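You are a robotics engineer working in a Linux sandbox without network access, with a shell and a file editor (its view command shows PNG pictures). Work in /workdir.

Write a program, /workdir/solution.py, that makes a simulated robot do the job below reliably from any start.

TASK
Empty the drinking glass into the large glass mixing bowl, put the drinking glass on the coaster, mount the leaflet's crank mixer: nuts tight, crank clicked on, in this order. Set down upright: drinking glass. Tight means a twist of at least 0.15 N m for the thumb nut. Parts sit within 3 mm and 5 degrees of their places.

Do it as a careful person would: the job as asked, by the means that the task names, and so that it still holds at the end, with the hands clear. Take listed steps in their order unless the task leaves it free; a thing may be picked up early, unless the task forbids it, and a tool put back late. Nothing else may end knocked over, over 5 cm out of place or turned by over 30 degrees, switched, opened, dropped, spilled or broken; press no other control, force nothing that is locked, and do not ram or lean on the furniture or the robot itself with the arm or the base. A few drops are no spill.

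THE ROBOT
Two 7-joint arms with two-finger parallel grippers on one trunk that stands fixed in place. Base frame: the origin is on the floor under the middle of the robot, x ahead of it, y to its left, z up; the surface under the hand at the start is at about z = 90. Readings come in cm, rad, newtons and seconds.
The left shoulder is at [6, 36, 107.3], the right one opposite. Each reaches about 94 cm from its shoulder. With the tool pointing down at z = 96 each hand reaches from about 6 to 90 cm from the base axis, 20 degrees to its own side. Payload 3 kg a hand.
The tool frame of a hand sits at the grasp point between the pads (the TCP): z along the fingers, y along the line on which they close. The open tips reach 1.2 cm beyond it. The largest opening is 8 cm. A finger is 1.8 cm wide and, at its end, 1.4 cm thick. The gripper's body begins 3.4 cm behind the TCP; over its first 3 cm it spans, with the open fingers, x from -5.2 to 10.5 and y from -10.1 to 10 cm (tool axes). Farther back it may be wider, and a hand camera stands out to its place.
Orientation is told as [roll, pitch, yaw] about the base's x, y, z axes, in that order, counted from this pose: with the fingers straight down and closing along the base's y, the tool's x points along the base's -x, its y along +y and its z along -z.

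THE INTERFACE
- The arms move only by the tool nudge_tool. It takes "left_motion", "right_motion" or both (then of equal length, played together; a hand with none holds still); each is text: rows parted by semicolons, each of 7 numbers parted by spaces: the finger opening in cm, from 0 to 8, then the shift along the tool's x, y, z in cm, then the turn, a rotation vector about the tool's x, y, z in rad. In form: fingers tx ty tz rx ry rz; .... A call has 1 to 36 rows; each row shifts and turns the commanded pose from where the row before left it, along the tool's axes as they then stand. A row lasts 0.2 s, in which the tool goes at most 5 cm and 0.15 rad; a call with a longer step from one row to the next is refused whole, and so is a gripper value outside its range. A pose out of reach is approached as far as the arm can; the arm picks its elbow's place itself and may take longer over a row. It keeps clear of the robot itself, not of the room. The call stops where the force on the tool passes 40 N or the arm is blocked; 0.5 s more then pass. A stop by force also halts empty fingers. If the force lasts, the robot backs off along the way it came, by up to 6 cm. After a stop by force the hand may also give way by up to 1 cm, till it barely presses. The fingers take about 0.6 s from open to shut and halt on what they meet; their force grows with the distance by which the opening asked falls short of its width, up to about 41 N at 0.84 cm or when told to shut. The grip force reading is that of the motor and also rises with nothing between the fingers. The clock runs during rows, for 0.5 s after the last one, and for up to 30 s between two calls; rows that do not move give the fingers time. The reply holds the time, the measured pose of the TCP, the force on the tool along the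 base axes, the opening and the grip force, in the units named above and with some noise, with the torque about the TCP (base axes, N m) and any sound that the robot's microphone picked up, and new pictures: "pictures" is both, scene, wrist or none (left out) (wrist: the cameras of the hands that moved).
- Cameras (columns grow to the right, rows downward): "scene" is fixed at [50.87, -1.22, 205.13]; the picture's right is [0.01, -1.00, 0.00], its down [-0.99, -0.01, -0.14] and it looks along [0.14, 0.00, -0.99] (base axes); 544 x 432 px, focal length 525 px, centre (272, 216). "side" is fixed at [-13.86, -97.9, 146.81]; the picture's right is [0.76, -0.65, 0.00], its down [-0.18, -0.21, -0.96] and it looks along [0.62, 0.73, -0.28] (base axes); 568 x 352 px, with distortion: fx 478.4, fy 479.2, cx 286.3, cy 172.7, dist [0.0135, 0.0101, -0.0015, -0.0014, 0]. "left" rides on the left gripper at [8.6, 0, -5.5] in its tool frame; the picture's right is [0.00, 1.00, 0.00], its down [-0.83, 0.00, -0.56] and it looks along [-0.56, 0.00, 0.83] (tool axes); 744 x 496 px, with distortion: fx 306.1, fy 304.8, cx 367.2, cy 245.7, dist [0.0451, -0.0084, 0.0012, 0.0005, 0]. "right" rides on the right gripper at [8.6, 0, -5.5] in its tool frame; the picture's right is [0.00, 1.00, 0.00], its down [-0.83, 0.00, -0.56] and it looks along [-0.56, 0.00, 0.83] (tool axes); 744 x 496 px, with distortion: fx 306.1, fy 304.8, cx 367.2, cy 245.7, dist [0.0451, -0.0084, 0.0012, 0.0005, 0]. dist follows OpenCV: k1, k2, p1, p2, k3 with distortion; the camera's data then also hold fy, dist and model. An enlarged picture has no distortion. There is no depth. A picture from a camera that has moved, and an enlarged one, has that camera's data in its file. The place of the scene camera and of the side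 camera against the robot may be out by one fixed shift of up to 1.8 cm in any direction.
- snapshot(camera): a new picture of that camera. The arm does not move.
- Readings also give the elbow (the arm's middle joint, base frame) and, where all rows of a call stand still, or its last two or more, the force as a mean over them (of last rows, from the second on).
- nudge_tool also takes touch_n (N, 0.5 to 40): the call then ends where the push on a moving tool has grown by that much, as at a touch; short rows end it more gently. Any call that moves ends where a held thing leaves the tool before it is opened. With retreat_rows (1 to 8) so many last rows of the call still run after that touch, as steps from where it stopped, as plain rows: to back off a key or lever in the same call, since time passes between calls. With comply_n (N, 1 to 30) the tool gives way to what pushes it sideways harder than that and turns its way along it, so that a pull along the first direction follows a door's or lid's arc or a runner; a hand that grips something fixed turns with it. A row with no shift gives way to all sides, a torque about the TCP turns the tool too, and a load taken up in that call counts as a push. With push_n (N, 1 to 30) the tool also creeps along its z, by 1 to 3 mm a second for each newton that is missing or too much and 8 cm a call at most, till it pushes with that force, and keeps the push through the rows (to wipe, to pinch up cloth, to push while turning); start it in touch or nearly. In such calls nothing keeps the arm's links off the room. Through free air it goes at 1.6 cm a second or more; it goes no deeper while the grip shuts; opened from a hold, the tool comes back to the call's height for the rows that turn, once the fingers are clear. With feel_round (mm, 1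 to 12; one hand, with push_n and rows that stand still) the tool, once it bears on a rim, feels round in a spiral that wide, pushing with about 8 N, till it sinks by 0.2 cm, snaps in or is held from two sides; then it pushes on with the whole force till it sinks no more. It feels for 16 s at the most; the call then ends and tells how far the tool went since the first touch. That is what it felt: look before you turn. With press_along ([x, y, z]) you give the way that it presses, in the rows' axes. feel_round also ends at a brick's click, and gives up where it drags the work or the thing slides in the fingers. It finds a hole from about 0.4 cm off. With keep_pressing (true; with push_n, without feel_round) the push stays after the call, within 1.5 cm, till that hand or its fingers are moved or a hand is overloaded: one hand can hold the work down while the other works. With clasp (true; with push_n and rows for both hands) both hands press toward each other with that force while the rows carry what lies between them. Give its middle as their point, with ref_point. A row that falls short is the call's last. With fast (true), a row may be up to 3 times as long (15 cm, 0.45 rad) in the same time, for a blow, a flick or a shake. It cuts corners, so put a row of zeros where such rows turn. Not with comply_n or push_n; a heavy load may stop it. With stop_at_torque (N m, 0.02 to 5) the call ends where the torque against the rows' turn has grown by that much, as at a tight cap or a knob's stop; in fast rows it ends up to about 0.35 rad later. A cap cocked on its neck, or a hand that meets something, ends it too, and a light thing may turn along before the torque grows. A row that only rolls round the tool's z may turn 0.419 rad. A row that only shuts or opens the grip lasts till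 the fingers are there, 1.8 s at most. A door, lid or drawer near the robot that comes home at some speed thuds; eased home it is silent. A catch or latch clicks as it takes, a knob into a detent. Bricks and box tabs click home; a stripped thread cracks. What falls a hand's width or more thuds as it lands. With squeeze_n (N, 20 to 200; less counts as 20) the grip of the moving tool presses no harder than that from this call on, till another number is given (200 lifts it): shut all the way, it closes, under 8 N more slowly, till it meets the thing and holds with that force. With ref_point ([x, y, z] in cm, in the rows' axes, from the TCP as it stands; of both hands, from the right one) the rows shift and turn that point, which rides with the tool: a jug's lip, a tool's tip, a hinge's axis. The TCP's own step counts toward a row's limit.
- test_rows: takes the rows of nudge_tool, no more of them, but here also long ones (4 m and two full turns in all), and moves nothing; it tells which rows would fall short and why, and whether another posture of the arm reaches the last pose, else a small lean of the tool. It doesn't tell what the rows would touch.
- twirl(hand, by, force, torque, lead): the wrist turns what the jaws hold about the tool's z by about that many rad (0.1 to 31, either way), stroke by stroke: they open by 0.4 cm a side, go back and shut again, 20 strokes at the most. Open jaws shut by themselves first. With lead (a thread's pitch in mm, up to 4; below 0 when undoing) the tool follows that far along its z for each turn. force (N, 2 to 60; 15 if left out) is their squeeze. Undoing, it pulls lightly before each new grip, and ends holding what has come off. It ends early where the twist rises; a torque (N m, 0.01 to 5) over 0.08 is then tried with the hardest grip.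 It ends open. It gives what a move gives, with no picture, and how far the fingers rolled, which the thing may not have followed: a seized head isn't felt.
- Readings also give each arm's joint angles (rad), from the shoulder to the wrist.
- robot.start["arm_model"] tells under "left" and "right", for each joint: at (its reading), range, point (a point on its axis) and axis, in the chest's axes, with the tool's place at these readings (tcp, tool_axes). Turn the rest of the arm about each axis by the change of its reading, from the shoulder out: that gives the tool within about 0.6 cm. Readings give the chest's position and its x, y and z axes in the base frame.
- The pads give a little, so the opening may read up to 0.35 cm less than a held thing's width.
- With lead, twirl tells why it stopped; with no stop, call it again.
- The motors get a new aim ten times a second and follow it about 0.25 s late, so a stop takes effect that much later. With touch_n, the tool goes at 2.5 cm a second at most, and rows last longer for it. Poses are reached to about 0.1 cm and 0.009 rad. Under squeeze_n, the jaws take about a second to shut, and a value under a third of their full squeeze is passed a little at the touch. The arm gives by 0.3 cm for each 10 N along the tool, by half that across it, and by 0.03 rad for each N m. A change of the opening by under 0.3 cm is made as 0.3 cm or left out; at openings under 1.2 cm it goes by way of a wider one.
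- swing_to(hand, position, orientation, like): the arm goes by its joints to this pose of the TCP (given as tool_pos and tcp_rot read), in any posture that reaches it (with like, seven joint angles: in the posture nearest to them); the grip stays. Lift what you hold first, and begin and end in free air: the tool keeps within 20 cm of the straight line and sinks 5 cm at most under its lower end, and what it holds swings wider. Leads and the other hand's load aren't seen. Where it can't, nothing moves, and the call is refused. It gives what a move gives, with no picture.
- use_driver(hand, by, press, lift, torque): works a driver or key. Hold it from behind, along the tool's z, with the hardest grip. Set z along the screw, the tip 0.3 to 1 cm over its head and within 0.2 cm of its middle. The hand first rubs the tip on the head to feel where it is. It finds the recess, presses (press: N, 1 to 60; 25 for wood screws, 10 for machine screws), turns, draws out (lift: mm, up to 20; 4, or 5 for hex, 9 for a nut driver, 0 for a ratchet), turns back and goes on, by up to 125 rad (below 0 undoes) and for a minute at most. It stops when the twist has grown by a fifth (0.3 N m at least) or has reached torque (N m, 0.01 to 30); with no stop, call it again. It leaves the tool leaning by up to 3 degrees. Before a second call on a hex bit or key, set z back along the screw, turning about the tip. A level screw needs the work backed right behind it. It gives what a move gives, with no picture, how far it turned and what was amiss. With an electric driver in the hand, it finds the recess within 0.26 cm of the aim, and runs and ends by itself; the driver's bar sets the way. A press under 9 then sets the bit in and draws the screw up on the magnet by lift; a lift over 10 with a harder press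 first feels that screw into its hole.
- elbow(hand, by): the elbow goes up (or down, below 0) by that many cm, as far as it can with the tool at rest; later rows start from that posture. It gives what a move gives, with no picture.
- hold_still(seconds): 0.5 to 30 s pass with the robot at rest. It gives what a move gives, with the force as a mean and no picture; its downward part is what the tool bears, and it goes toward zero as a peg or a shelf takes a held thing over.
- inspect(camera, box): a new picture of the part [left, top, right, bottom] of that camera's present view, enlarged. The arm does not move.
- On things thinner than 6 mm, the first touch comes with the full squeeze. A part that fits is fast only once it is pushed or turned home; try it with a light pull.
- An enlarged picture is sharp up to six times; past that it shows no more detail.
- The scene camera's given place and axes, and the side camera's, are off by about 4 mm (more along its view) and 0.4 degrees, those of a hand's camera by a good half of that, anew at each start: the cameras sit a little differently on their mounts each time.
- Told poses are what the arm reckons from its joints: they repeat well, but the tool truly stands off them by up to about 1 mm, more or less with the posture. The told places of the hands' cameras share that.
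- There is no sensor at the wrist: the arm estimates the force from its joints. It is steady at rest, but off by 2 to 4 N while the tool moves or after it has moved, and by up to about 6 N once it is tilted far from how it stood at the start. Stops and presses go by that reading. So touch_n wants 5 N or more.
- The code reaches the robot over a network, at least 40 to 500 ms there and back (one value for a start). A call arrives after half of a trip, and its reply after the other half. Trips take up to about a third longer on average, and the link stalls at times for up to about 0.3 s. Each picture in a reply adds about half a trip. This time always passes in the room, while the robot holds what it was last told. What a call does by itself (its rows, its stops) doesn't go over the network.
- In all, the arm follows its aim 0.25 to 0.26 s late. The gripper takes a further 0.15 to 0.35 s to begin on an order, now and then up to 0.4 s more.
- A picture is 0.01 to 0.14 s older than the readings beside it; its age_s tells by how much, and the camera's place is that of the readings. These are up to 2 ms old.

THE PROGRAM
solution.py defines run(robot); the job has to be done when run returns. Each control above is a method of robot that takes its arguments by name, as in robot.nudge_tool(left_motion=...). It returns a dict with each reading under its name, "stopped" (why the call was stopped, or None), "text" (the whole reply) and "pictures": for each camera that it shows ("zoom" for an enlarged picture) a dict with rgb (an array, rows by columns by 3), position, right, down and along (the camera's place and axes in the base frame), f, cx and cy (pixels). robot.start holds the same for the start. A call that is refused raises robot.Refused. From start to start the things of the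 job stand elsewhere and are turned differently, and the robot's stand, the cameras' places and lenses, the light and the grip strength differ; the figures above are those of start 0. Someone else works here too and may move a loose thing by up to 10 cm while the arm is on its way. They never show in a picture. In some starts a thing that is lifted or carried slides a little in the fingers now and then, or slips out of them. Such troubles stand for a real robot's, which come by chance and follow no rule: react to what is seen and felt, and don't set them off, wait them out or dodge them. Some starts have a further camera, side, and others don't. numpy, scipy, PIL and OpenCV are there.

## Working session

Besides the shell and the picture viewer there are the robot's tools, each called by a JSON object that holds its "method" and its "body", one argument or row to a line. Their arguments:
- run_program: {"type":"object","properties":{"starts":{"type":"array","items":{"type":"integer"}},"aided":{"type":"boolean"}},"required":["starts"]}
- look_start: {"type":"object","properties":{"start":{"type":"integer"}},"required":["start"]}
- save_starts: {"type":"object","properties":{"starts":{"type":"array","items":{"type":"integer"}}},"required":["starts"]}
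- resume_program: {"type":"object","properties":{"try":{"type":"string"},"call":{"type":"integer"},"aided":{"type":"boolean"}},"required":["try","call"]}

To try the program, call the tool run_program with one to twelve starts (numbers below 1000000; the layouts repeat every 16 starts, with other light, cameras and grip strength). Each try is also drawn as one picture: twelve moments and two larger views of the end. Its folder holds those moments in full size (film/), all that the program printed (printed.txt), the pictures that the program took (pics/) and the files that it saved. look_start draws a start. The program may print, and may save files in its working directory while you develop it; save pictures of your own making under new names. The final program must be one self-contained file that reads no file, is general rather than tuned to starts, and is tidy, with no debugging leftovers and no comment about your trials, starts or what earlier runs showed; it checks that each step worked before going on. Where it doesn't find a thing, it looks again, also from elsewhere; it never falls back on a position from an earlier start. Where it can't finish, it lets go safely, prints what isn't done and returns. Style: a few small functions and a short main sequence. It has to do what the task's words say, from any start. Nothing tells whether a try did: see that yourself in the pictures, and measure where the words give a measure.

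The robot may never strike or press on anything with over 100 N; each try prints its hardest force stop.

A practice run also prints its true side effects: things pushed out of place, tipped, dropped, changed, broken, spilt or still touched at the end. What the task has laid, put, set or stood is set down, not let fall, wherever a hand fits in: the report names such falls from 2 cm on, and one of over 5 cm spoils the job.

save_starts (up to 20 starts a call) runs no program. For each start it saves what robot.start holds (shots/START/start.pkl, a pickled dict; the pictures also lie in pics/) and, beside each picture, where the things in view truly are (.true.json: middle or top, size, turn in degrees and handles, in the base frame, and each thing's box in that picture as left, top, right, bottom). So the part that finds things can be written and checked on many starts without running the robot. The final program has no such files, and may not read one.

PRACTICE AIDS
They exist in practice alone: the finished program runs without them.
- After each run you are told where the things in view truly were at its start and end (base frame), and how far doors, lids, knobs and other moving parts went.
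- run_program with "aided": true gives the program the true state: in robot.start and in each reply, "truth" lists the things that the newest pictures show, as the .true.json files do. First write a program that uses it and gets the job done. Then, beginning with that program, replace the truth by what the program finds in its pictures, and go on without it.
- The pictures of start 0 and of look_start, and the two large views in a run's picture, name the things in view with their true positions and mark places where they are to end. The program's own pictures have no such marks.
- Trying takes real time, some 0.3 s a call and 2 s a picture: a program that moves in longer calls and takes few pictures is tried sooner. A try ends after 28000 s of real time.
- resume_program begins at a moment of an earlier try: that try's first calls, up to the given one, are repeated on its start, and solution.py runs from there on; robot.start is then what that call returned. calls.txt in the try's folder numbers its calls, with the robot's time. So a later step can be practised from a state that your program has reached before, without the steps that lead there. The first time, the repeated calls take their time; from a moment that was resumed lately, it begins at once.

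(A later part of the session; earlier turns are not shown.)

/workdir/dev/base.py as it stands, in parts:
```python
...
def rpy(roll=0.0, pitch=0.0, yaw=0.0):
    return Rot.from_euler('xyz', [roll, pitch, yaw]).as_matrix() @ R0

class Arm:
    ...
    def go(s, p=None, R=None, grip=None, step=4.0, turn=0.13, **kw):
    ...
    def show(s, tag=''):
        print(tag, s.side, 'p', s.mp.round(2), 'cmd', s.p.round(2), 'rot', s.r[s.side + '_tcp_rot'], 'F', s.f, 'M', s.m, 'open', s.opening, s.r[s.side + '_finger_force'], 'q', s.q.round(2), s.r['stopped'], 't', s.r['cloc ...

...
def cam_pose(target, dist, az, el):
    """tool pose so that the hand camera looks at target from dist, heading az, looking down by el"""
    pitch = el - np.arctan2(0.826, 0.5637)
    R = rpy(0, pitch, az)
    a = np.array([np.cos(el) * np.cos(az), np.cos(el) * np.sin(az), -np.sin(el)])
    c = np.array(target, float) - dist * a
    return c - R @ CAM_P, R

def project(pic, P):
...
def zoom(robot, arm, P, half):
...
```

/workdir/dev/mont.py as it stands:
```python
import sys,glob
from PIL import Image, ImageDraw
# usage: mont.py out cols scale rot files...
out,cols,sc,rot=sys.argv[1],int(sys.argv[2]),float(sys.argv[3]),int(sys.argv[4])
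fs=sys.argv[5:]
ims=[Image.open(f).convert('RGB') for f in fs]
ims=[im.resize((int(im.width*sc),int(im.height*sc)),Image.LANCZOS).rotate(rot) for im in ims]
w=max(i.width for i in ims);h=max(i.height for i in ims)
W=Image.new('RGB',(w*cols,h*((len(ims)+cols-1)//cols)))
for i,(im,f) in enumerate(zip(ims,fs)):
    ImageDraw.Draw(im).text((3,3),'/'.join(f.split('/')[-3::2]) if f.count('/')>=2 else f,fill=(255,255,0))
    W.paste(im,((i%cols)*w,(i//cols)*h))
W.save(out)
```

View /workdir/pics/a.png

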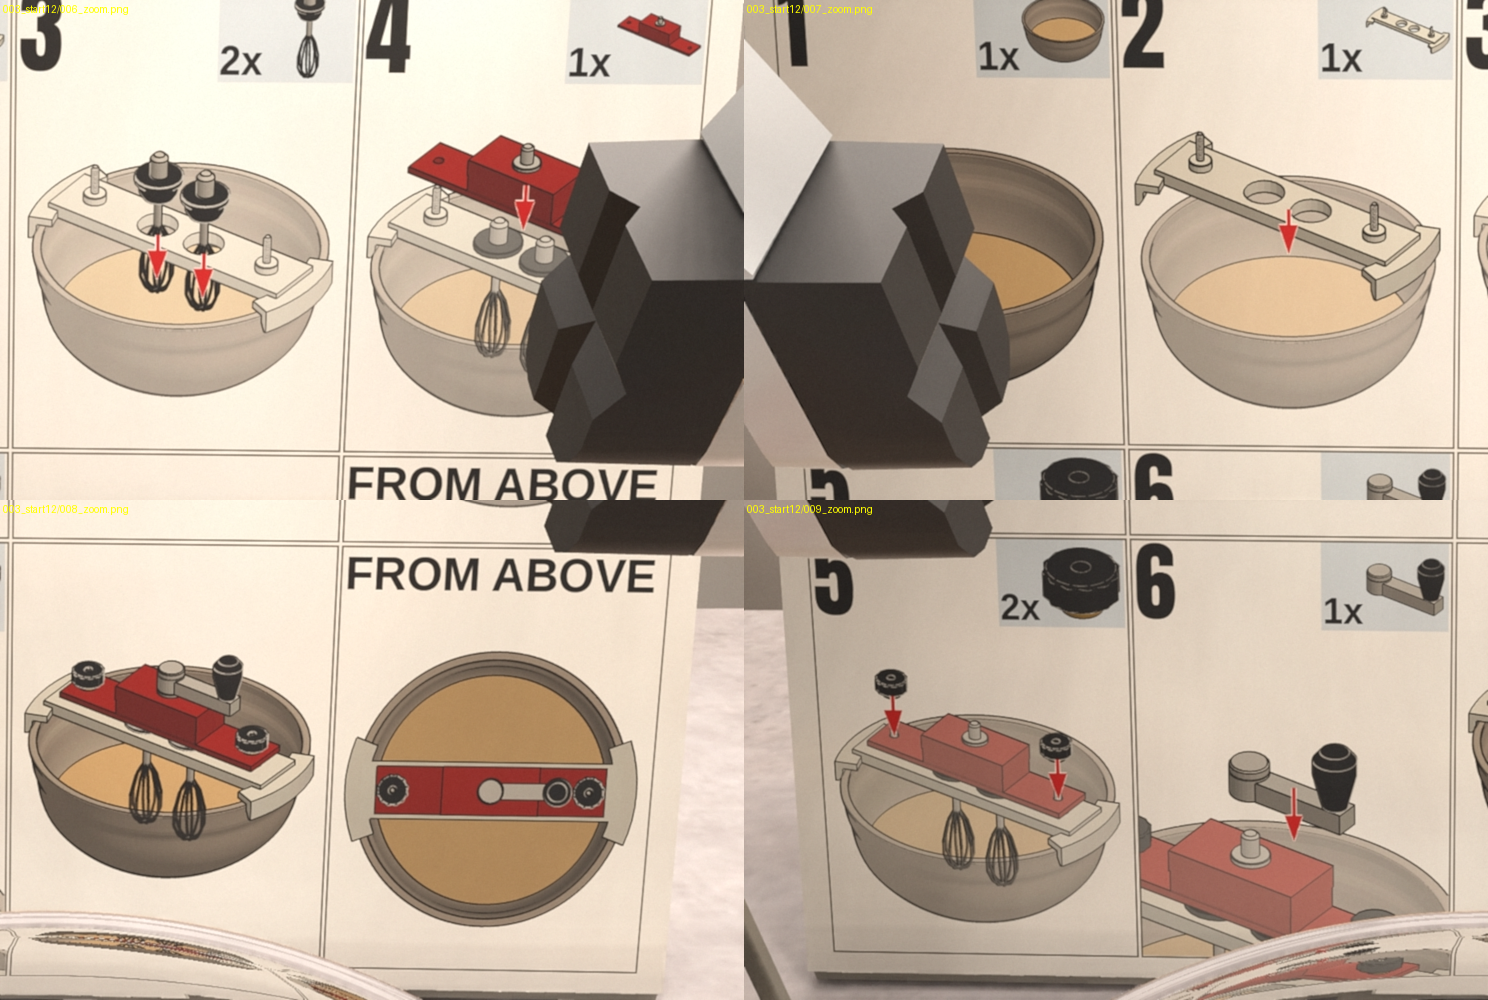

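View /workdir/pics/b.png

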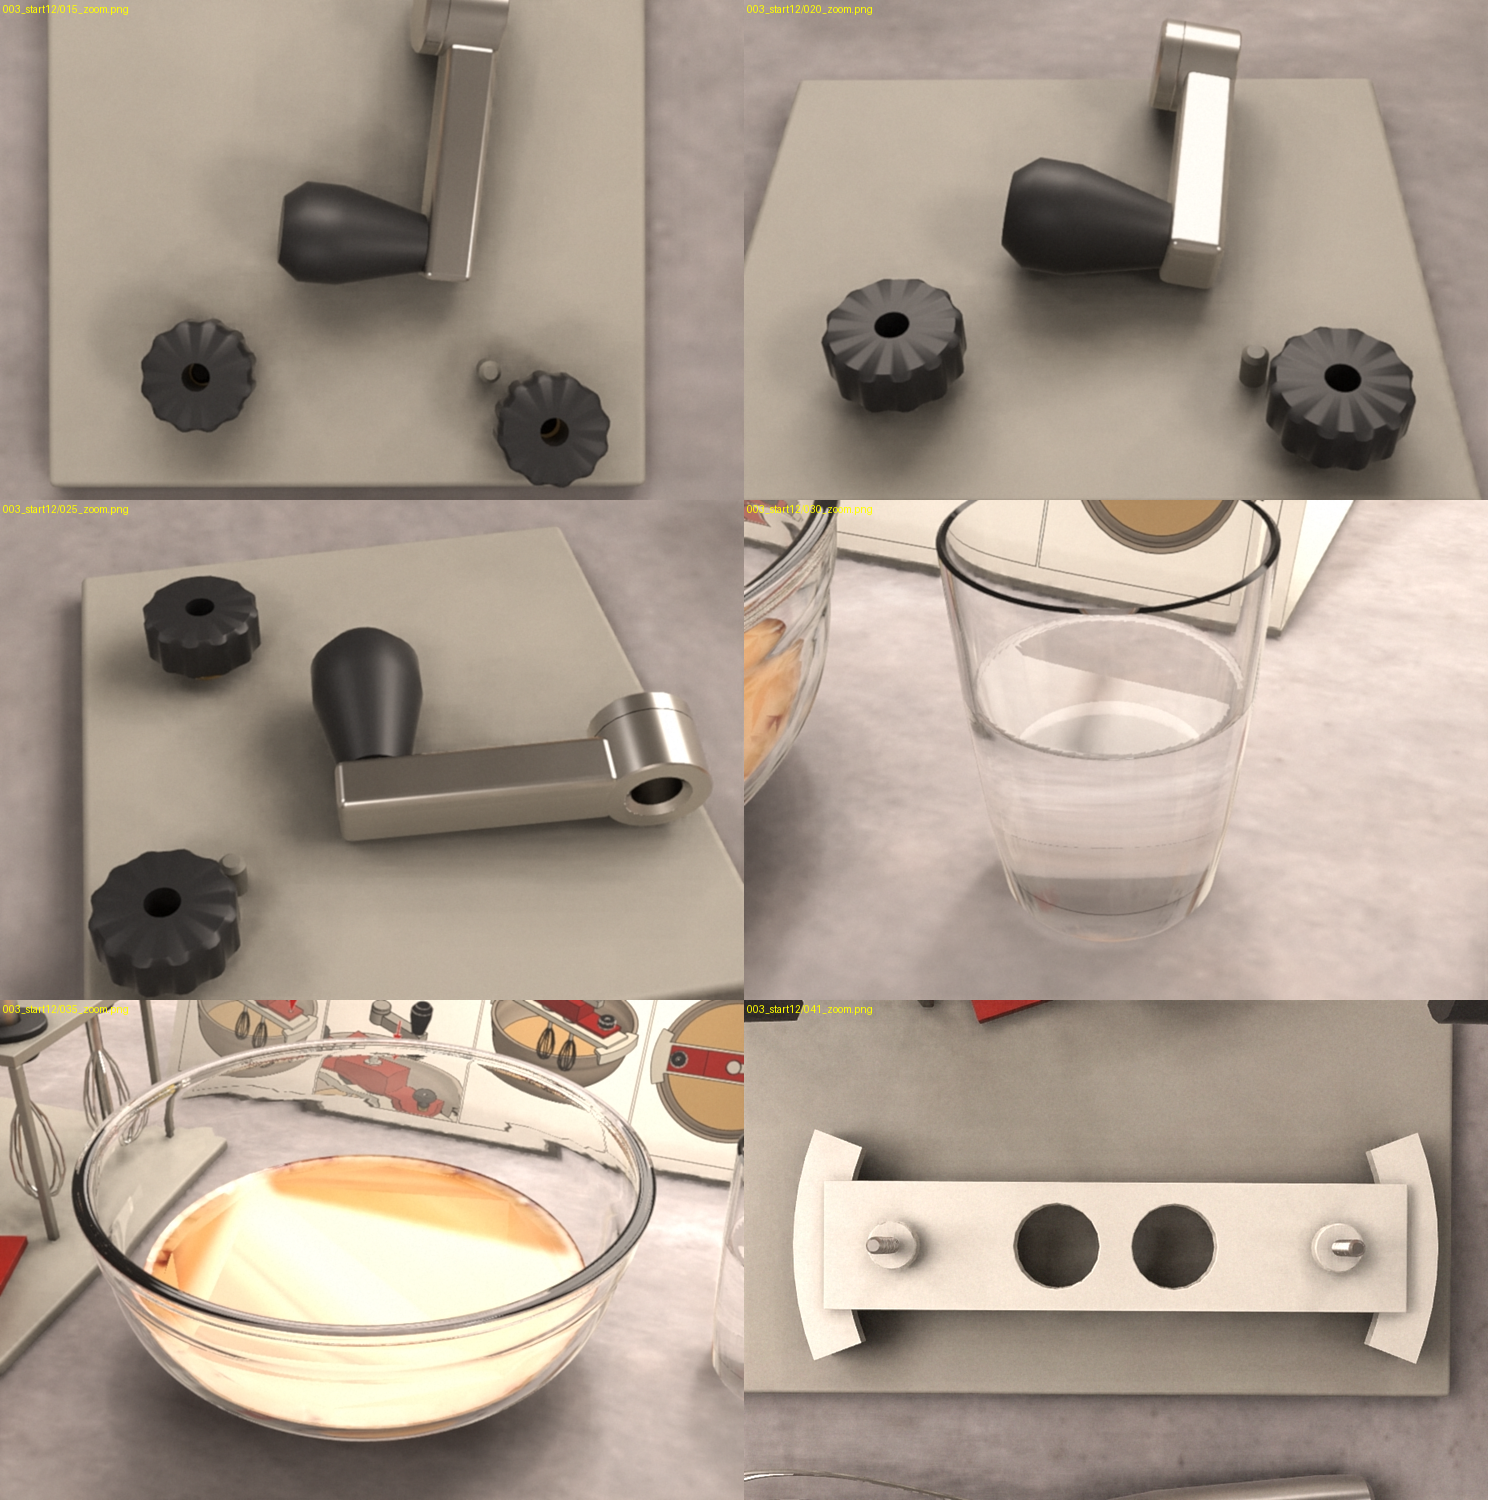

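View /workdir/pics/c.png

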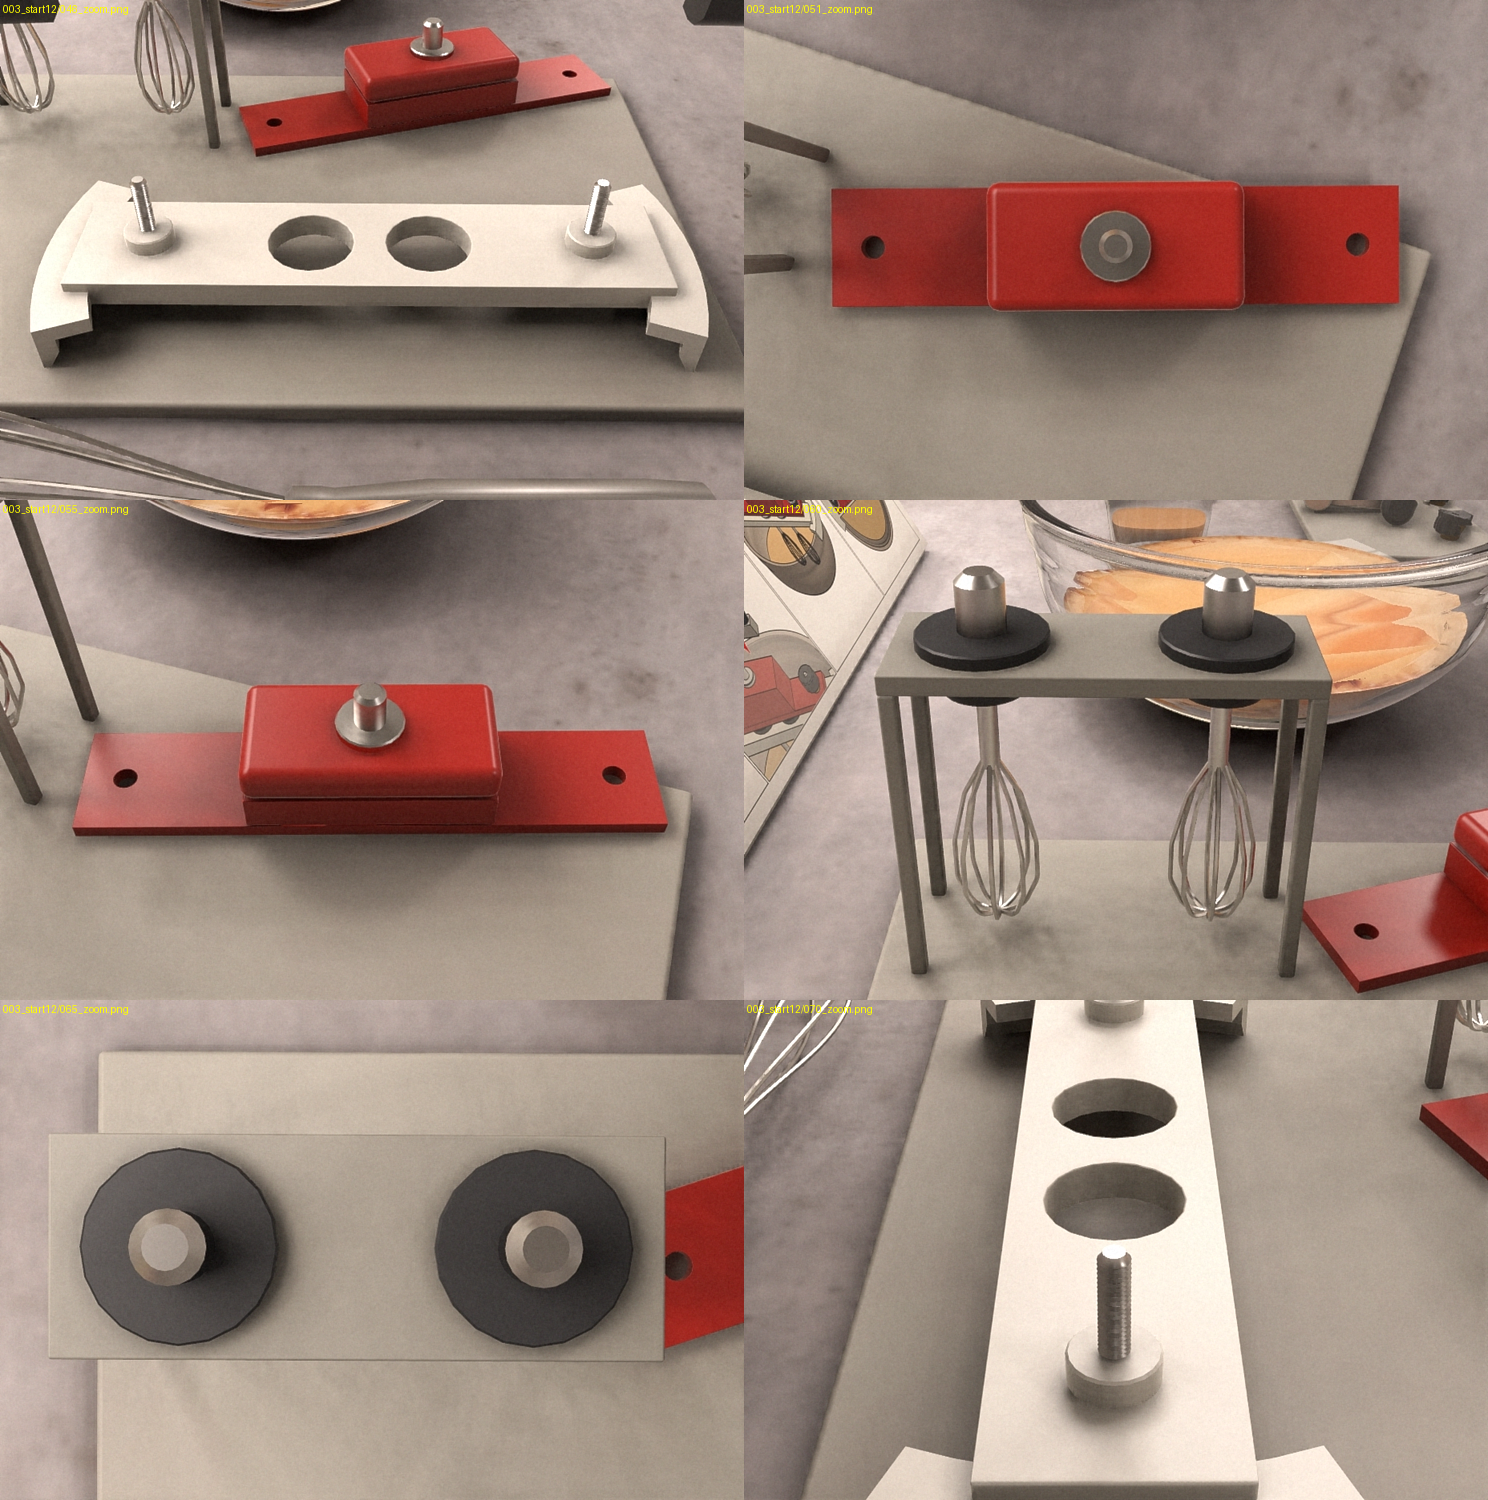

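```bash
cd /workdir; pip list 2>/dev/null; which gcc g++ cc; python3 - <<'E'
import pickle,sys
sys.path.insert(0,'dev')
from base import *
np.set_printoptions(precision=3,suppress=True,linewidth=200)
for k in range(16):
    s=pickle.load(open(f'shots/{k}/start.pkl','rb'))
    print(k,list(s['pictures']),s['left_tool_pos'],s['left_tcp_rot'],s['right_tool_pos'],s['right_tcp_rot'],s['chest position'])
    for h in('left','right'):
        p=s['pictures'][h];R=rpy(*s[h+'_tcp_rot'])
        print('    ',h,R.T@(p['position']-s[h+'_tool_pos']),R.T@p['along'],R.T@p['right'],p['f'],p.get('fy'),p['cx'],p['cy'],p.get('dist'),p.get('model'),p['rgb'].shape)
    p=s['pictures']['scene'];print('     scene',p['position'],p['along'],p['f'],p['rgb'].shape,p.get('dist'))
E
```

```text
0 ['scene', 'right', 'left', 'side'] [47.74, 8.32, 130.53] [0.0, -0.001, 0.0] [58.64, -37.02, 131.82] [0.0, -0.002, -0.002] [-0.02, 0.01, 107.31]
     left [ 8.535  0.06  -5.399] [-0.563  0.     0.827] [-0.001  1.    -0.001] 306.1 304.8 367.2 245.7 [ 0.045 -0.008  0.001  0.001  0.   ] radial (496, 744, 3)
     right [ 8.529 -0.067 -5.447] [-0.562 -0.001  0.827] [-0.001  1.     0.   ] 306.1 304.8 367.2 245.7 [ 0.045 -0.008  0.001  0.001  0.   ] radial (496, 744, 3)
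     scene [ 50.87  -1.22 205.13] [ 0.138  0.001 -0.99 ] 525.1 (432, 544, 3) None
1 ['scene', 'right', 'left', 'side'] [44.74, 27.68, 132.81] [0.002, 0.0, 0.0] [47.73, -8.8, 132.79] [-0.002, 0.0, -0.002] [-0.0, -0.01, 107.3]
     left [ 8.56   0.051 -5.42 ] [-0.562 -0.     0.827] [0.001 1.    0.001] 306.1 304.8 367.2 245.7 [ 0.045 -0.008  0.001  0.001  0.   ] radial (496, 744, 3)
     right [ 8.53  -0.108 -5.39 ] [-0.561  0.001  0.828] [ 0.001  1.    -0.001] 306.1 304.8 367.2 245.7 [ 0.045 -0.008  0.001  0.001  0.   ] radial (496, 744, 3)
     scene [ 36.93  28.34 204.55] [ 0.134 -0.123 -0.983] 500.4 (432, 544, 3) None
2 ['scene', 'right', 'left', 'side'] [47.35, 10.62, 132.32] [0.0, 0.0, 0.0] [57.0, -36.29, 127.99] [0.0, 0.0, 0.0] [0.0, -0.0, 107.31]
     left [ 8.59  0.02 -5.4 ] [-0.562 -0.002  0.827] [-0.     1.     0.003] 306.1 304.8 367.2 245.7 [ 0.045 -0.008  0.001  0.001  0.   ] radial (496, 744, 3)
     right [ 8.47  0.05 -5.41] [-0.562 -0.002  0.828] [0.    1.    0.002] 306.1 304.8 367.2 245.7 [ 0.045 -0.008  0.001  0.001  0.   ] radial (496, 744, 3)
     scene [ 34.74 -11.33 202.62] [ 0.227  0.009 -0.974] 561.7 (432, 544, 3) None
3 ['scene', 'right', 'left', 'side'] [45.42, 17.11, 136.57] [0.0, -0.002, 0.0] [48.72, -23.38, 137.42] [-0.003, 0.0, 0.0] [-0.01, 0.01, 107.3]
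     left [ 8.519  0.    -5.407] [-0.562 -0.001  0.827] [-0.001  1.     0.   ] 306.1 304.8 367.2 245.7 [ 0.045 -0.008  0.001  0.001  0.   ] radial (496, 744, 3)
     right [ 8.61  -0.056 -5.41 ] [-0.562 -0.001  0.827] [0.    1.    0.001] 306.1 304.8 367.2 245.7 [ 0.045 -0.008  0.001  0.001  0.   ] radial (496, 744, 3)
     scene [ 43.67  33.01 202.04] [ 0.166 -0.25  -0.954] 524.4 (432, 544, 3) None
4 ['scene', 'right', 'left', 'side'] [49.95, 29.77, 131.83] [0.0, 0.0, 0.0] [49.47, -18.77, 132.16] [-0.002, 0.0, 0.0] [0.0, 0.01, 107.31]
     left [ 8.52  0.04 -5.39] [-0.564  0.001  0.826] [-0.001  1.    -0.002] 306.1 304.8 367.2 245.7 [ 0.045 -0.008  0.001  0.001  0.   ] radial (496, 744, 3)
     right [ 8.57  -0.081 -5.4  ] [-0.563  0.001  0.826] [-0.002  1.    -0.002] 306.1 304.8 367.2 245.7 [ 0.045 -0.008  0.001  0.001  0.   ] radial (496, 744, 3)
     scene [ 40.11  -2.38 202.46] [ 0.21   0.119 -0.97 ] 471.4 (432, 544, 3) None
5 ['scene', 'right', 'left', 'side'] [46.27, 14.61, 136.11] [0.0, 0.0, 0.0] [49.15, -31.41, 137.39] [0.0, -0.002, 0.0] [-0.0, 0.02, 107.31]
     left [ 8.58 -0.03 -5.43] [-0.562  0.     0.827] [-0.     1.    -0.001] 306.1 304.8 367.2 245.7 [ 0.045 -0.008  0.001  0.001  0.   ] radial (496, 744, 3)
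     right [ 8.569  0.07  -5.397] [-0.561  0.002  0.828] [ 0.001  1.    -0.002] 306.1 304.8 367.2 245.7 [ 0.045 -0.008  0.001  0.001  0.   ] radial (496, 744, 3)
     scene [ 40.3  -16.53 205.36] [ 0.203  0.108 -0.973] 475.2 (432, 544, 3) None
6 ['scene', 'right', 'left', 'side'] [46.19, 14.86, 127.96] [0.0, 0.0, 0.0] [42.38, -23.63, 137.77] [0.0, 0.0, 0.0] [0.01, -0.01, 107.32]
     left [ 8.53  0.07 -5.38] [-0.561  0.001  0.828] [ 0.001  1.    -0.001] 306.1 304.8 367.2 245.7 [ 0.045 -0.008  0.001  0.001  0.   ] radial (496, 744, 3)
     right [ 8.6  -0.1  -5.39] [-0.563  0.001  0.827] [ 0.001  1.    -0.   ] 306.1 304.8 367.2 245.7 [ 0.045 -0.008  0.001  0.001  0.   ] radial (496, 744, 3)
     scene [ 43.1    2.47 204.85] [ 0.288 -0.073 -0.955] 593.5 (432, 544, 3) None
7 ['scene', 'right', 'left', 'side'] [46.87, 12.76, 137.39] [0.0, 0.0, -0.002] [50.1, -27.95, 138.06] [0.0, 0.0, 0.0] [-0.03, 0.01, 107.31]
     left [ 8.59   0.003 -5.42 ] [-0.563 -0.001  0.827] [0.001 1.    0.002] 306.1 304.8 367.2 245.7 [ 0.045 -0.008  0.001  0.001  0.   ] radial (496, 744, 3)
     right [ 8.52 -0.01 -5.39] [-0.563 -0.002  0.827] [-0.001  1.     0.002] 306.1 304.8 367.2 245.7 [ 0.045 -0.008  0.001  0.001  0.   ] radial (496, 744, 3)
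     scene [ 37.77  -4.99 203.  ] [ 0.183  0.009 -0.983] 489.5 (432, 544, 3) None
8 ['scene', 'right', 'left', 'side'] [45.94, 15.55, 137.06] [0.0, 0.0, 0.0] [44.46, -19.41, 130.53] [0.0, 0.0, 0.0] [-0.01, -0.0, 107.32]
     left [ 8.59  0.05 -5.39] [-0.563 -0.     0.827] [-0.  1.  0.] 306.1 304.8 367.2 245.7 [ 0.045 -0.008  0.001  0.001  0.   ] radial (496, 744, 3)
     right [ 8.48 -0.04 -5.4 ] [-0.563  0.     0.826] [0.001 1.    0.   ] 306.1 304.8 367.2 245.7 [ 0.045 -0.008  0.001  0.001  0.   ] radial (496, 744, 3)
     scene [ 70.67 -15.71 203.77] [-0.06  0.19 -0.98] 456.4 (432, 544, 3) None
9 ['scene', 'right', 'left', 'side'] [50.95, 19.86, 127.78] [0.0, 0.0, 0.0] [44.0, -20.31, 134.81] [0.0, 0.002, 0.0] [-0.0, 0.01, 107.31]
     left [ 8.56 -0.03 -5.4 ] [-0.562  0.     0.827] [0.002 1.    0.001] 306.1 304.8 367.2 245.7 [ 0.045 -0.008  0.001  0.001  0.   ] radial (496, 744, 3)
     right [ 8.641  0.03  -5.383] [-0.563  0.001  0.826] [0.002 1.    0.   ] 306.1 304.8 367.2 245.7 [ 0.045 -0.008  0.001  0.001  0.   ] radial (496, 744, 3)
     scene [ 72.86 -25.57 198.65] [-0.145  0.285 -0.947] 423.2 (432, 544, 3) None
10 ['scene', 'right', 'left', 'side'] [46.23, 22.41, 136.95] [0.0, 0.002, -0.002] [57.85, -25.44, 129.59] [0.0, 0.0, 0.0] [-0.02, -0.01, 107.29]
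     left [ 8.571  0.073 -5.423] [-0.563  0.001  0.826] [0.001 1.    0.   ] 306.1 304.8 367.2 245.7 [ 0.045 -0.008  0.001  0.001  0.   ] radial (496, 744, 3)
     right [ 8.6 -0.1 -5.4] [-0.562  0.     0.827] [0.001 1.    0.   ] 306.1 304.8 367.2 245.7 [ 0.045 -0.008  0.001  0.001  0.   ] radial (496, 744, 3)
     scene [ 68.99   3.54 208.32] [-0.089  0.034 -0.996] 458.9 (432, 544, 3) None
11 ['scene', 'right', 'left', 'side'] [59.24, 24.53, 129.34] [0.0, 0.0, 0.0] [56.3, -33.31, 134.33] [0.0, 0.002, -0.002] [-0.0, -0.0, 107.29]
     left [ 8.6  -0.05 -5.4 ] [-0.561 -0.001  0.828] [-0.001  1.     0.001] 306.1 304.8 367.2 245.7 [ 0.045 -0.008  0.001  0.001  0.   ] radial (496, 744, 3)
     right [ 8.551  0.103 -5.393] [-0.561 -0.     0.828] [0.001 1.    0.001] 306.1 304.8 367.2 245.7 [ 0.045 -0.008  0.001  0.001  0.   ] radial (496, 744, 3)
     scene [ 26.75  -3.28 199.07] [ 0.306  0.06  -0.95 ] 514.3 (432, 544, 3) None
12 ['scene', 'right', 'left', 'side'] [52.55, 16.51, 130.07] [0.0, 0.0, -0.002] [42.77, -22.99, 132.85] [-0.002, -0.002, 0.0] [0.01, 0.0, 107.32]
     left [ 8.63   0.013 -5.39 ] [-0.565  0.     0.825] [0.001 1.    0.001] 306.1 304.8 367.2 245.7 [ 0.045 -0.008  0.001  0.001  0.   ] radial (496, 744, 3)
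     right [ 8.479  0.029 -5.397] [-0.563  0.     0.826] [0.001 1.    0.   ] 306.1 304.8 367.2 245.7 [ 0.045 -0.008  0.001  0.001  0.   ] radial (496, 744, 3)
     scene [ 85.99   6.4  201.16] [-0.311 -0.012 -0.95 ] 539.5 (432, 544, 3) None
13 ['scene', 'right', 'left', 'side'] [46.65, 13.33, 133.22] [0.0, 0.0, 0.0] [49.15, -22.9, 137.65] [0.0, 0.0, 0.0] [0.0, 0.01, 107.3]
     left [ 8.49 -0.02 -5.39] [-0.563 -0.001  0.827] [0.    1.    0.001] 306.1 304.8 367.2 245.7 [ 0.045 -0.008  0.001  0.001  0.   ] radial (496, 744, 3)
     right [ 8.63 -0.02 -5.41] [-0.563 -0.002  0.826] [-0.     1.     0.002] 306.1 304.8 367.2 245.7 [ 0.045 -0.008  0.001  0.001  0.   ] radial (496, 744, 3)
     scene [ 38.72   0.08 204.71] [ 0.153 -0.003 -0.988] 500.3 (432, 544, 3) None
14 ['scene', 'right', 'left', 'side'] [55.77, 26.09, 128.76] [0.0, 0.0, 0.0] [59.95, -27.29, 131.74] [0.002, 0.0, -0.004] [0.01, 0.02, 107.31]
     left [ 8.56  0.05 -5.41] [-0.563 -0.001  0.827] [-0.002  1.     0.   ] 306.1 304.8 367.2 245.7 [ 0.045 -0.008  0.001  0.001  0.   ] radial (496, 744, 3)
     right [ 8.56  -0.063 -5.41 ] [-0.562 -0.001  0.827] [-0.001  1.     0.001] 306.1 304.8 367.2 245.7 [ 0.045 -0.008  0.001  0.001  0.   ] radial (496, 744, 3)
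     scene [ 80.04  14.24 203.52] [-0.213 -0.099 -0.972] 459.5 (432, 544, 3) None
15 ['scene', 'right', 'left', 'side'] [47.61, 9.35, 136.27] [-0.001, 0.0, 0.0] [55.9, -38.76, 135.67] [-0.002, 0.0, 0.0] [0.0, 0.02, 107.3]
     left [ 8.57   0.075 -5.39 ] [-0.561  0.     0.828] [-0.001  1.    -0.001] 306.1 304.8 367.2 245.7 [ 0.045 -0.008  0.001  0.001  0.   ] radial (496, 744, 3)
     right [ 8.53  -0.091 -5.42 ] [-0.562  0.001  0.827] [-0.001  1.    -0.002] 306.1 304.8 367.2 245.7 [ 0.045 -0.008  0.001  0.001  0.   ] radial (496, 744, 3)
     scene [ 72.85 -10.2  204.78] [-0.142  0.097 -0.985] 516.0 (432, 544, 3) Nonewhich: no gcc in (/usr/local/sbin:/usr/local/bin:/usr/sbin:/usr/bin:/sbin:/bin)
which: no g++ in (/usr/local/sbin:/usr/local/bin:/usr/sbin:/usr/bin:/sbin:/bin)
which: no cc in (/usr/local/sbin:/usr/local/bin:/usr/sbin:/usr/bin:/sbin:/bin)
```

```bash
cd /workdir && cat > dev/t1.py <<'E'
def run(robot):
    L, Rr = Arm(robot, 'left'), Arm(robot, 'right')
    D = np.radians
    L.go([50, 30, 130])
    L.go([50, 30, 120]); L.show()
    # right camera looks horizontally at the left hand
    P = np.array([50, 30, 126.])
    p, R = cam_pose(P, 50, D(90), D(10))
    Rr.go([50, -30, 130], rpy(0, 0, D(90)))
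    Rr.go(p, R); Rr.show()
    for yaw, g in [(0, 8), (-45, 8), (-90, 8), (-90, 1.5), (45, 8), (90, 8), (90, 0)]:
        L.go(None, rpy(0, 0, D(yaw)), grip=g); L.go(); L.show()
        zoom(robot, Rr, P, 15)
    zoom(robot, Rr, [50, 30, 122], 5)
    L.go(None, rpy(0, 0, 0), grip=8); L.go()
    zoom(robot, Rr, [50, 30, 122], 5)
    robot.snapshot(camera='right')
    L.go([50, 30, 125], rpy(D(-80), 0, 0)); L.go(); L.show()
    zoom(robot, Rr, [50, 30, 125], 15)
E
cat dev/base.py dev/t1.py > solution.py
```

```text
(no output)
```

{"method": "run_program", "body": {
  "starts": [0],
  "aided": true
}}

```text
start 0: the program ran to its end; ended at 50 s after 33 calls; force stops 0; side effects: none; picture: runs/004_start0/film.png
truly, at the start (base frame, cm): drinking glass middle [75.4, -22.1, 95.4], turned -91.0 degrees; large glass mixing bowl middle [75.0, -5.0, 95.2], turned -90.0 degrees; coaster top [82.5, -35.5, 90.5], turned -105.0 degrees; mixer bridge middle [69.0, 26.5, 93.3], turned 0.0 degrees; beater middle [74.0, 8.8, 92.0], turned 107.0 degrees; beater middle [88.8, 24.3, 92.0], turned -138.0 degrees; gearbox middle [60.6, 17.1, 93.1], turned 169.0 degrees; thumb nut middle [59.1, -25.4, 91.6], turned -87.0 degrees; thumb nut middle [61.1, -30.3, 91.6], turned 165.0 degrees; crank middle [66.2, -25.8, 92.0], turned -70.0 degrees; glass flour bowl middle [69.0, -51.5, 94.5], turned -70.0 degrees; crank board middle [62.8, -28.7, 90.8], turned -87.0 degrees
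truly, at the end (base frame, cm): drinking glass middle [75.4, -22.1, 95.4], turned -91.0 degrees; large glass mixing bowl middle [75.0, -5.0, 95.2], turned -90.0 degrees; coaster top [82.5, -35.5, 90.5], turned -105.0 degrees; mixer bridge middle [69.0, 26.5, 93.3], turned 0.0 degrees; beater middle [74.0, 8.8, 92.0], turned 107.0 degrees; beater middle [88.8, 24.3, 92.0], turned -138.0 degrees; gearbox middle [60.6, 17.1, 93.1], turned 169.0 degrees; thumb nut middle [59.1, -25.4, 91.6], turned -87.0 degrees; thumb nut middle [61.1, -30.3, 91.6], turned 165.0 degrees; crank middle [66.2, -25.8, 92.0], turned -70.0 degrees; balloon whisk middle [72.8, 37.5, 92.2], turned 4.0 degrees; mixer board middle [72.5, 21.0, 95.6], turned -90.0 degrees; tablespoon middle [69.0, 46.0, 90.9], turned -2.0 degrees; kitchen scale tare button middle [59.4, 57.5, 91.9], slid to -0.0 (shut 0.0, open 0.2)
truly, parts that move: kitchen scale tare button slides from 0 (shut) to 2 (open) mm: -0 at the start, -0 to -0 on the way, -0 at the end
 left p [ 50.    30.01 120.  ] cmd [ 50.  30. 120.] rot [0.0, 0.0, 0.0] F [-1.9 -1.3 -0.7] M [ 0.09 -0.08  0.06] open 8.0 0.0 q [ 0.27 -0.37 -0.11  2.12 -0.04  1.38  0.17] None t 3.5
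 right p [ 49.99  -9.28 137.1 ] cmd [ 50.    -9.3  136.99] rot [0.007, -0.793, 1.567] F [-0.9 -1.5  0.1] M [ 0.05 -0.29 -0.3 ] open 8.0 0.0 q [ 0.33 -0.28 -0.03  1.8   0.75  1.4  -1.32] None t 9.4
 left p [ 50.03  30.   120.03] cmd [ 50.  30. 120.] rot [0.0, -0.001, -0.002] F [-1.4 -1.  -0.5] M [ 0.08 -0.03  0.02] open 8.0 0.1 q [ 0.27 -0.37 -0.11  2.12 -0.04  1.38  0.17] None t 11.7
 left p [ 50.03  29.97 119.99] cmd [ 50.  30. 120.] rot [0.0, 0.002, -0.783] F [-0.4 -1.1 -1.1] M [0.11 0.14 0.01] open 8.0 0.2 q [ 0.38 -0.38 -0.2   2.12 -0.08  1.39 -0.58] None t 15.7
 left p [ 50.03  30.01 119.96] cmd [ 50.  30. 120.] rot [0.0, 0.003, -1.569] F [-0.3 -0.2 -1.3] M [-0.04  0.06  0.01] open 8.0 0.1 q [ 0.52 -0.39 -0.32  2.12 -0.13  1.39 -1.32] None t 19.8
 left p [ 50.03  30.01 119.96] cmd [ 50.  30. 120.] rot [0.0, 0.003, -1.569] F [-0.3 -0.1 -1.3] M [-0.05  0.05  0.01] open 1.48 0.1 q [ 0.52 -0.39 -0.32  2.12 -0.13  1.39 -1.32] None t 23.3
 left p [ 50.07  30.02 119.98] cmd [ 50.  30. 120.] rot [0.0, -0.001, 0.782] F [-0.8 -1.  -0.9] M [0.08 0.06 0.02] open 8.0 0.0 q [ 0.15 -0.37 -0.01  2.13 -0.    1.38  0.92] None t 29.9
 left p [ 50.06  29.97 119.99] cmd [ 50.  30. 120.] rot [0.0, -0.004, 1.566] F [-0.2 -0.6 -1.4] M [ 0.08  0.08 -0.03] open 8.0 0.1 q [ 0.06 -0.37  0.06  2.12  0.02  1.38  1.68] None t 33.9
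 left p [ 50.06  29.97 119.99] cmd [ 50.  30. 120.] rot [0.0, -0.004, 1.566] F [-0.1 -0.5 -1.4] M [ 0.06  0.07 -0.02] open 0.0 31.7 q [ 0.06 -0.37  0.06  2.12  0.02  1.38  1.68] None t 37.5
 left p [ 50.06  30.04 125.  ] cmd [ 50.  30. 125.] rot [-1.394, -0.005, 0.0] F [-2.7  0.4  5.8] M [ 0.66 -0.02 -0.12] open 8.0 0.1 q [ 0.44 -0.34 -0.69  2.24  1.12  1.63 -0.41] None t 49.2
```

```bash
cd /workdir; f=($(ls runs/004_start0/pics/*zoom.png)); python3 dev/mont.py pics/a.png 2 1 180 ${f[0]} ${f[2]} ${f[3]} ${f[6]} ${f[7]} ${f[8]};python3 dev/mont.py pics/b.png 2 1 180 ${f[1]} ${f[9]}
```

```text
(no output)
```

View /workdir/pics/a.png

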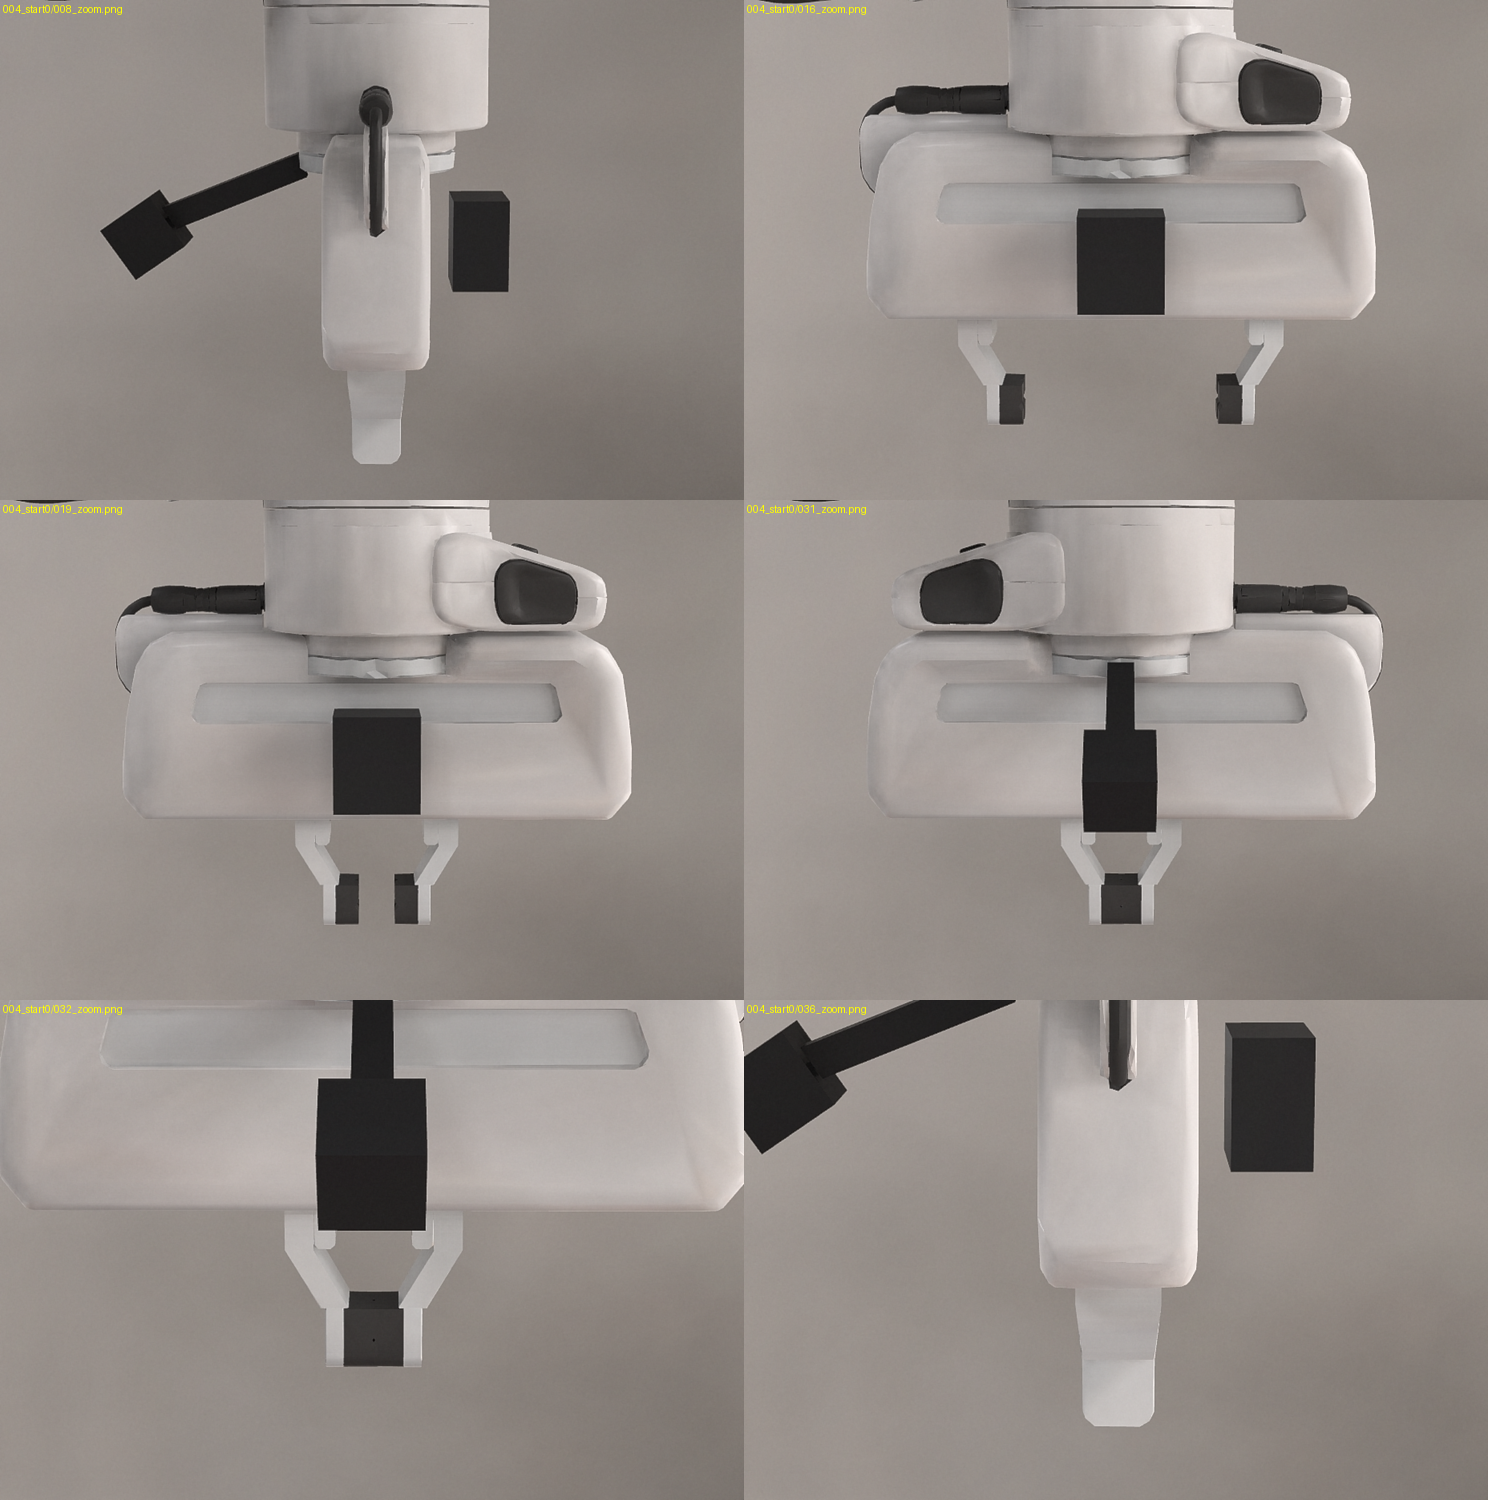

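View /workdir/pics/b.png

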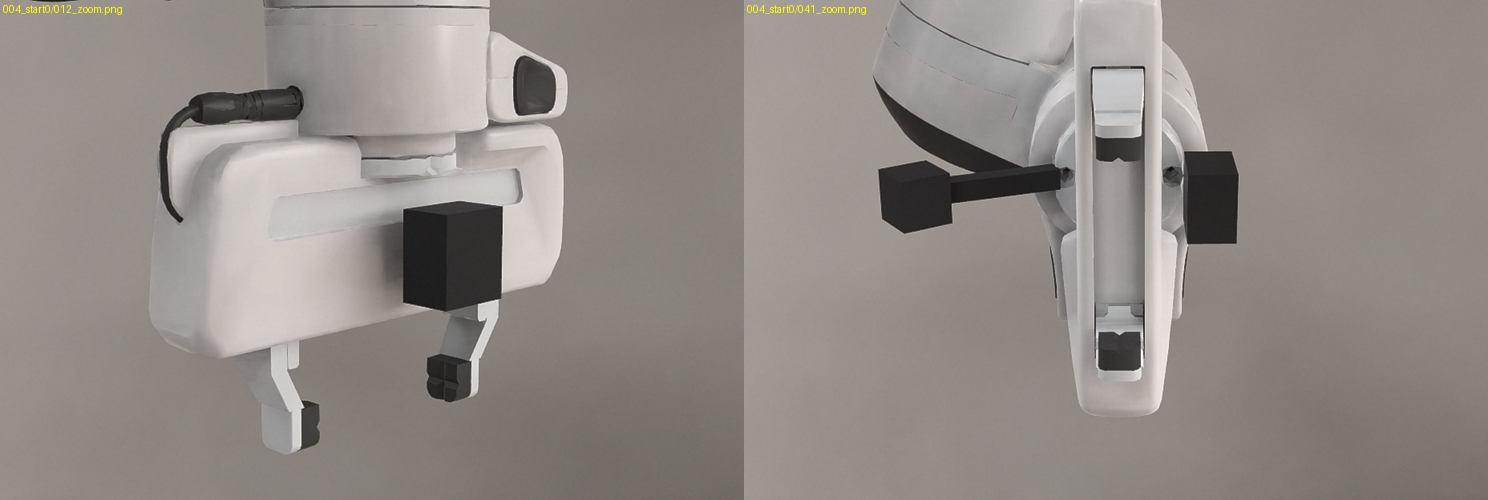

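```bash
cd /workdir && cat > dev/util.py <<'E'
import json, numpy as np, cv2, glob
from base import *
np.set_printoptions(precision=3, suppress=True, linewidth=200)
def load(path):
    path = path.replace('.png', '').replace('.json', '')
    p = json.load(open(path + '.json'))
    p = {k: (np.array(v, float) if isinstance(v, list) else v) for k, v in p.items()}
    p['rgb'] = cv2.imread(path + '.png')[:, :, ::-1].copy()
    return p
def rect(pic, o, ex, ey, xr, yr, ppc=50, grid=True):
    o, ex, ey = map(lambda a: np.array(a, float), (o, ex, ey))
    xs = np.arange(xr[0], xr[1], 1 / ppc); ys = np.arange(yr[1], yr[0], -1 / ppc)
    P = o + xs[None, :, None] * ex + ys[:, None, None] * ey
    uv = project(pic, P).astype(np.float32) - 0.5
    im = cv2.remap(pic['rgb'], uv[..., 0], uv[..., 1], cv2.INTER_CUBIC)
    if grid:
        ov = im.copy()
        for x in range(int(np.ceil(xr[0])), int(xr[1]) + 1):
            u = int(round((x - xr[0]) * ppc)); cv2.line(ov, (u, 0), (u, len(ys)), (0, 255, 255) if x % 5 == 0 else (0, 120, 255), 1)
        for y in range(int(np.ceil(yr[0])), int(yr[1]) + 1):
            v = int(round((yr[1] - y) * ppc)); cv2.line(ov, (0, v), (len(xs), v), (0, 255, 255) if y % 5 == 0 else (0, 120, 255), 1)
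        im = cv2.addWeighted(im, .6, ov, .4, 0)
        for x in range(int(np.ceil(xr[0])), int(xr[1]) + 1):
            cv2.putText(im, str(x), (int((x - xr[0]) * ppc) + 2, 10), 0, .35, (255, 255, 0))
        for y in range(int(np.ceil(yr[0])), int(yr[1]) + 1):
            cv2.putText(im, str(y), (0, int((yr[1] - y) * ppc) - 2), 0, .35, (255, 255, 0))
    return im
def save(name, *ims, cols=None):
    cols = cols or len(ims)
    ims = [np.dstack([i] * 3) if i.ndim == 2 else i for i in ims]
    rows = [ims[i:i + cols] for i in range(0, len(ims), cols)]
    out = []
    for r in rows:
        h = max(i.shape[0] for i in r)
        out.append(np.hstack([np.pad(i, ((0, h - i.shape[0]), (0, 0), (0, 0))) for i in r]))
    w = max(i.shape[1] for i in out)
    cv2.imwrite('/workdir/pics/' + name + '.png', np.vstack([np.pad(i, ((0, 0), (0, w - i.shape[1]), (0, 0))) for i in out])[:, :, ::-1].astype(np.uint8))
E
cd dev; python3 - <<'E'
from util import *
d='../runs/004_start0/pics/'
a=rect(load(d+'008_zoom'),[50,30,120],[-1,0,0],[0,0,1],(-7,12),(-2,14),36)
b=rect(load(d+'016_zoom'),[50,30,120],[-1,0,0],[0,0,1],(-11,11),(-2,14),36)
c=rect(load(d+'032_zoom'),[50.05,30,120],[-1,0,0],[0,0,1],(-4,4),(-2,5),90)
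e=rect(load(d+'036_zoom'),[50,28.6-4,120],[-1,0,0],[0,0,1],(-4,4),(-2,5),90)
save('a',a,b,c,e,cols=2)
E
```

```text
(no output)
```

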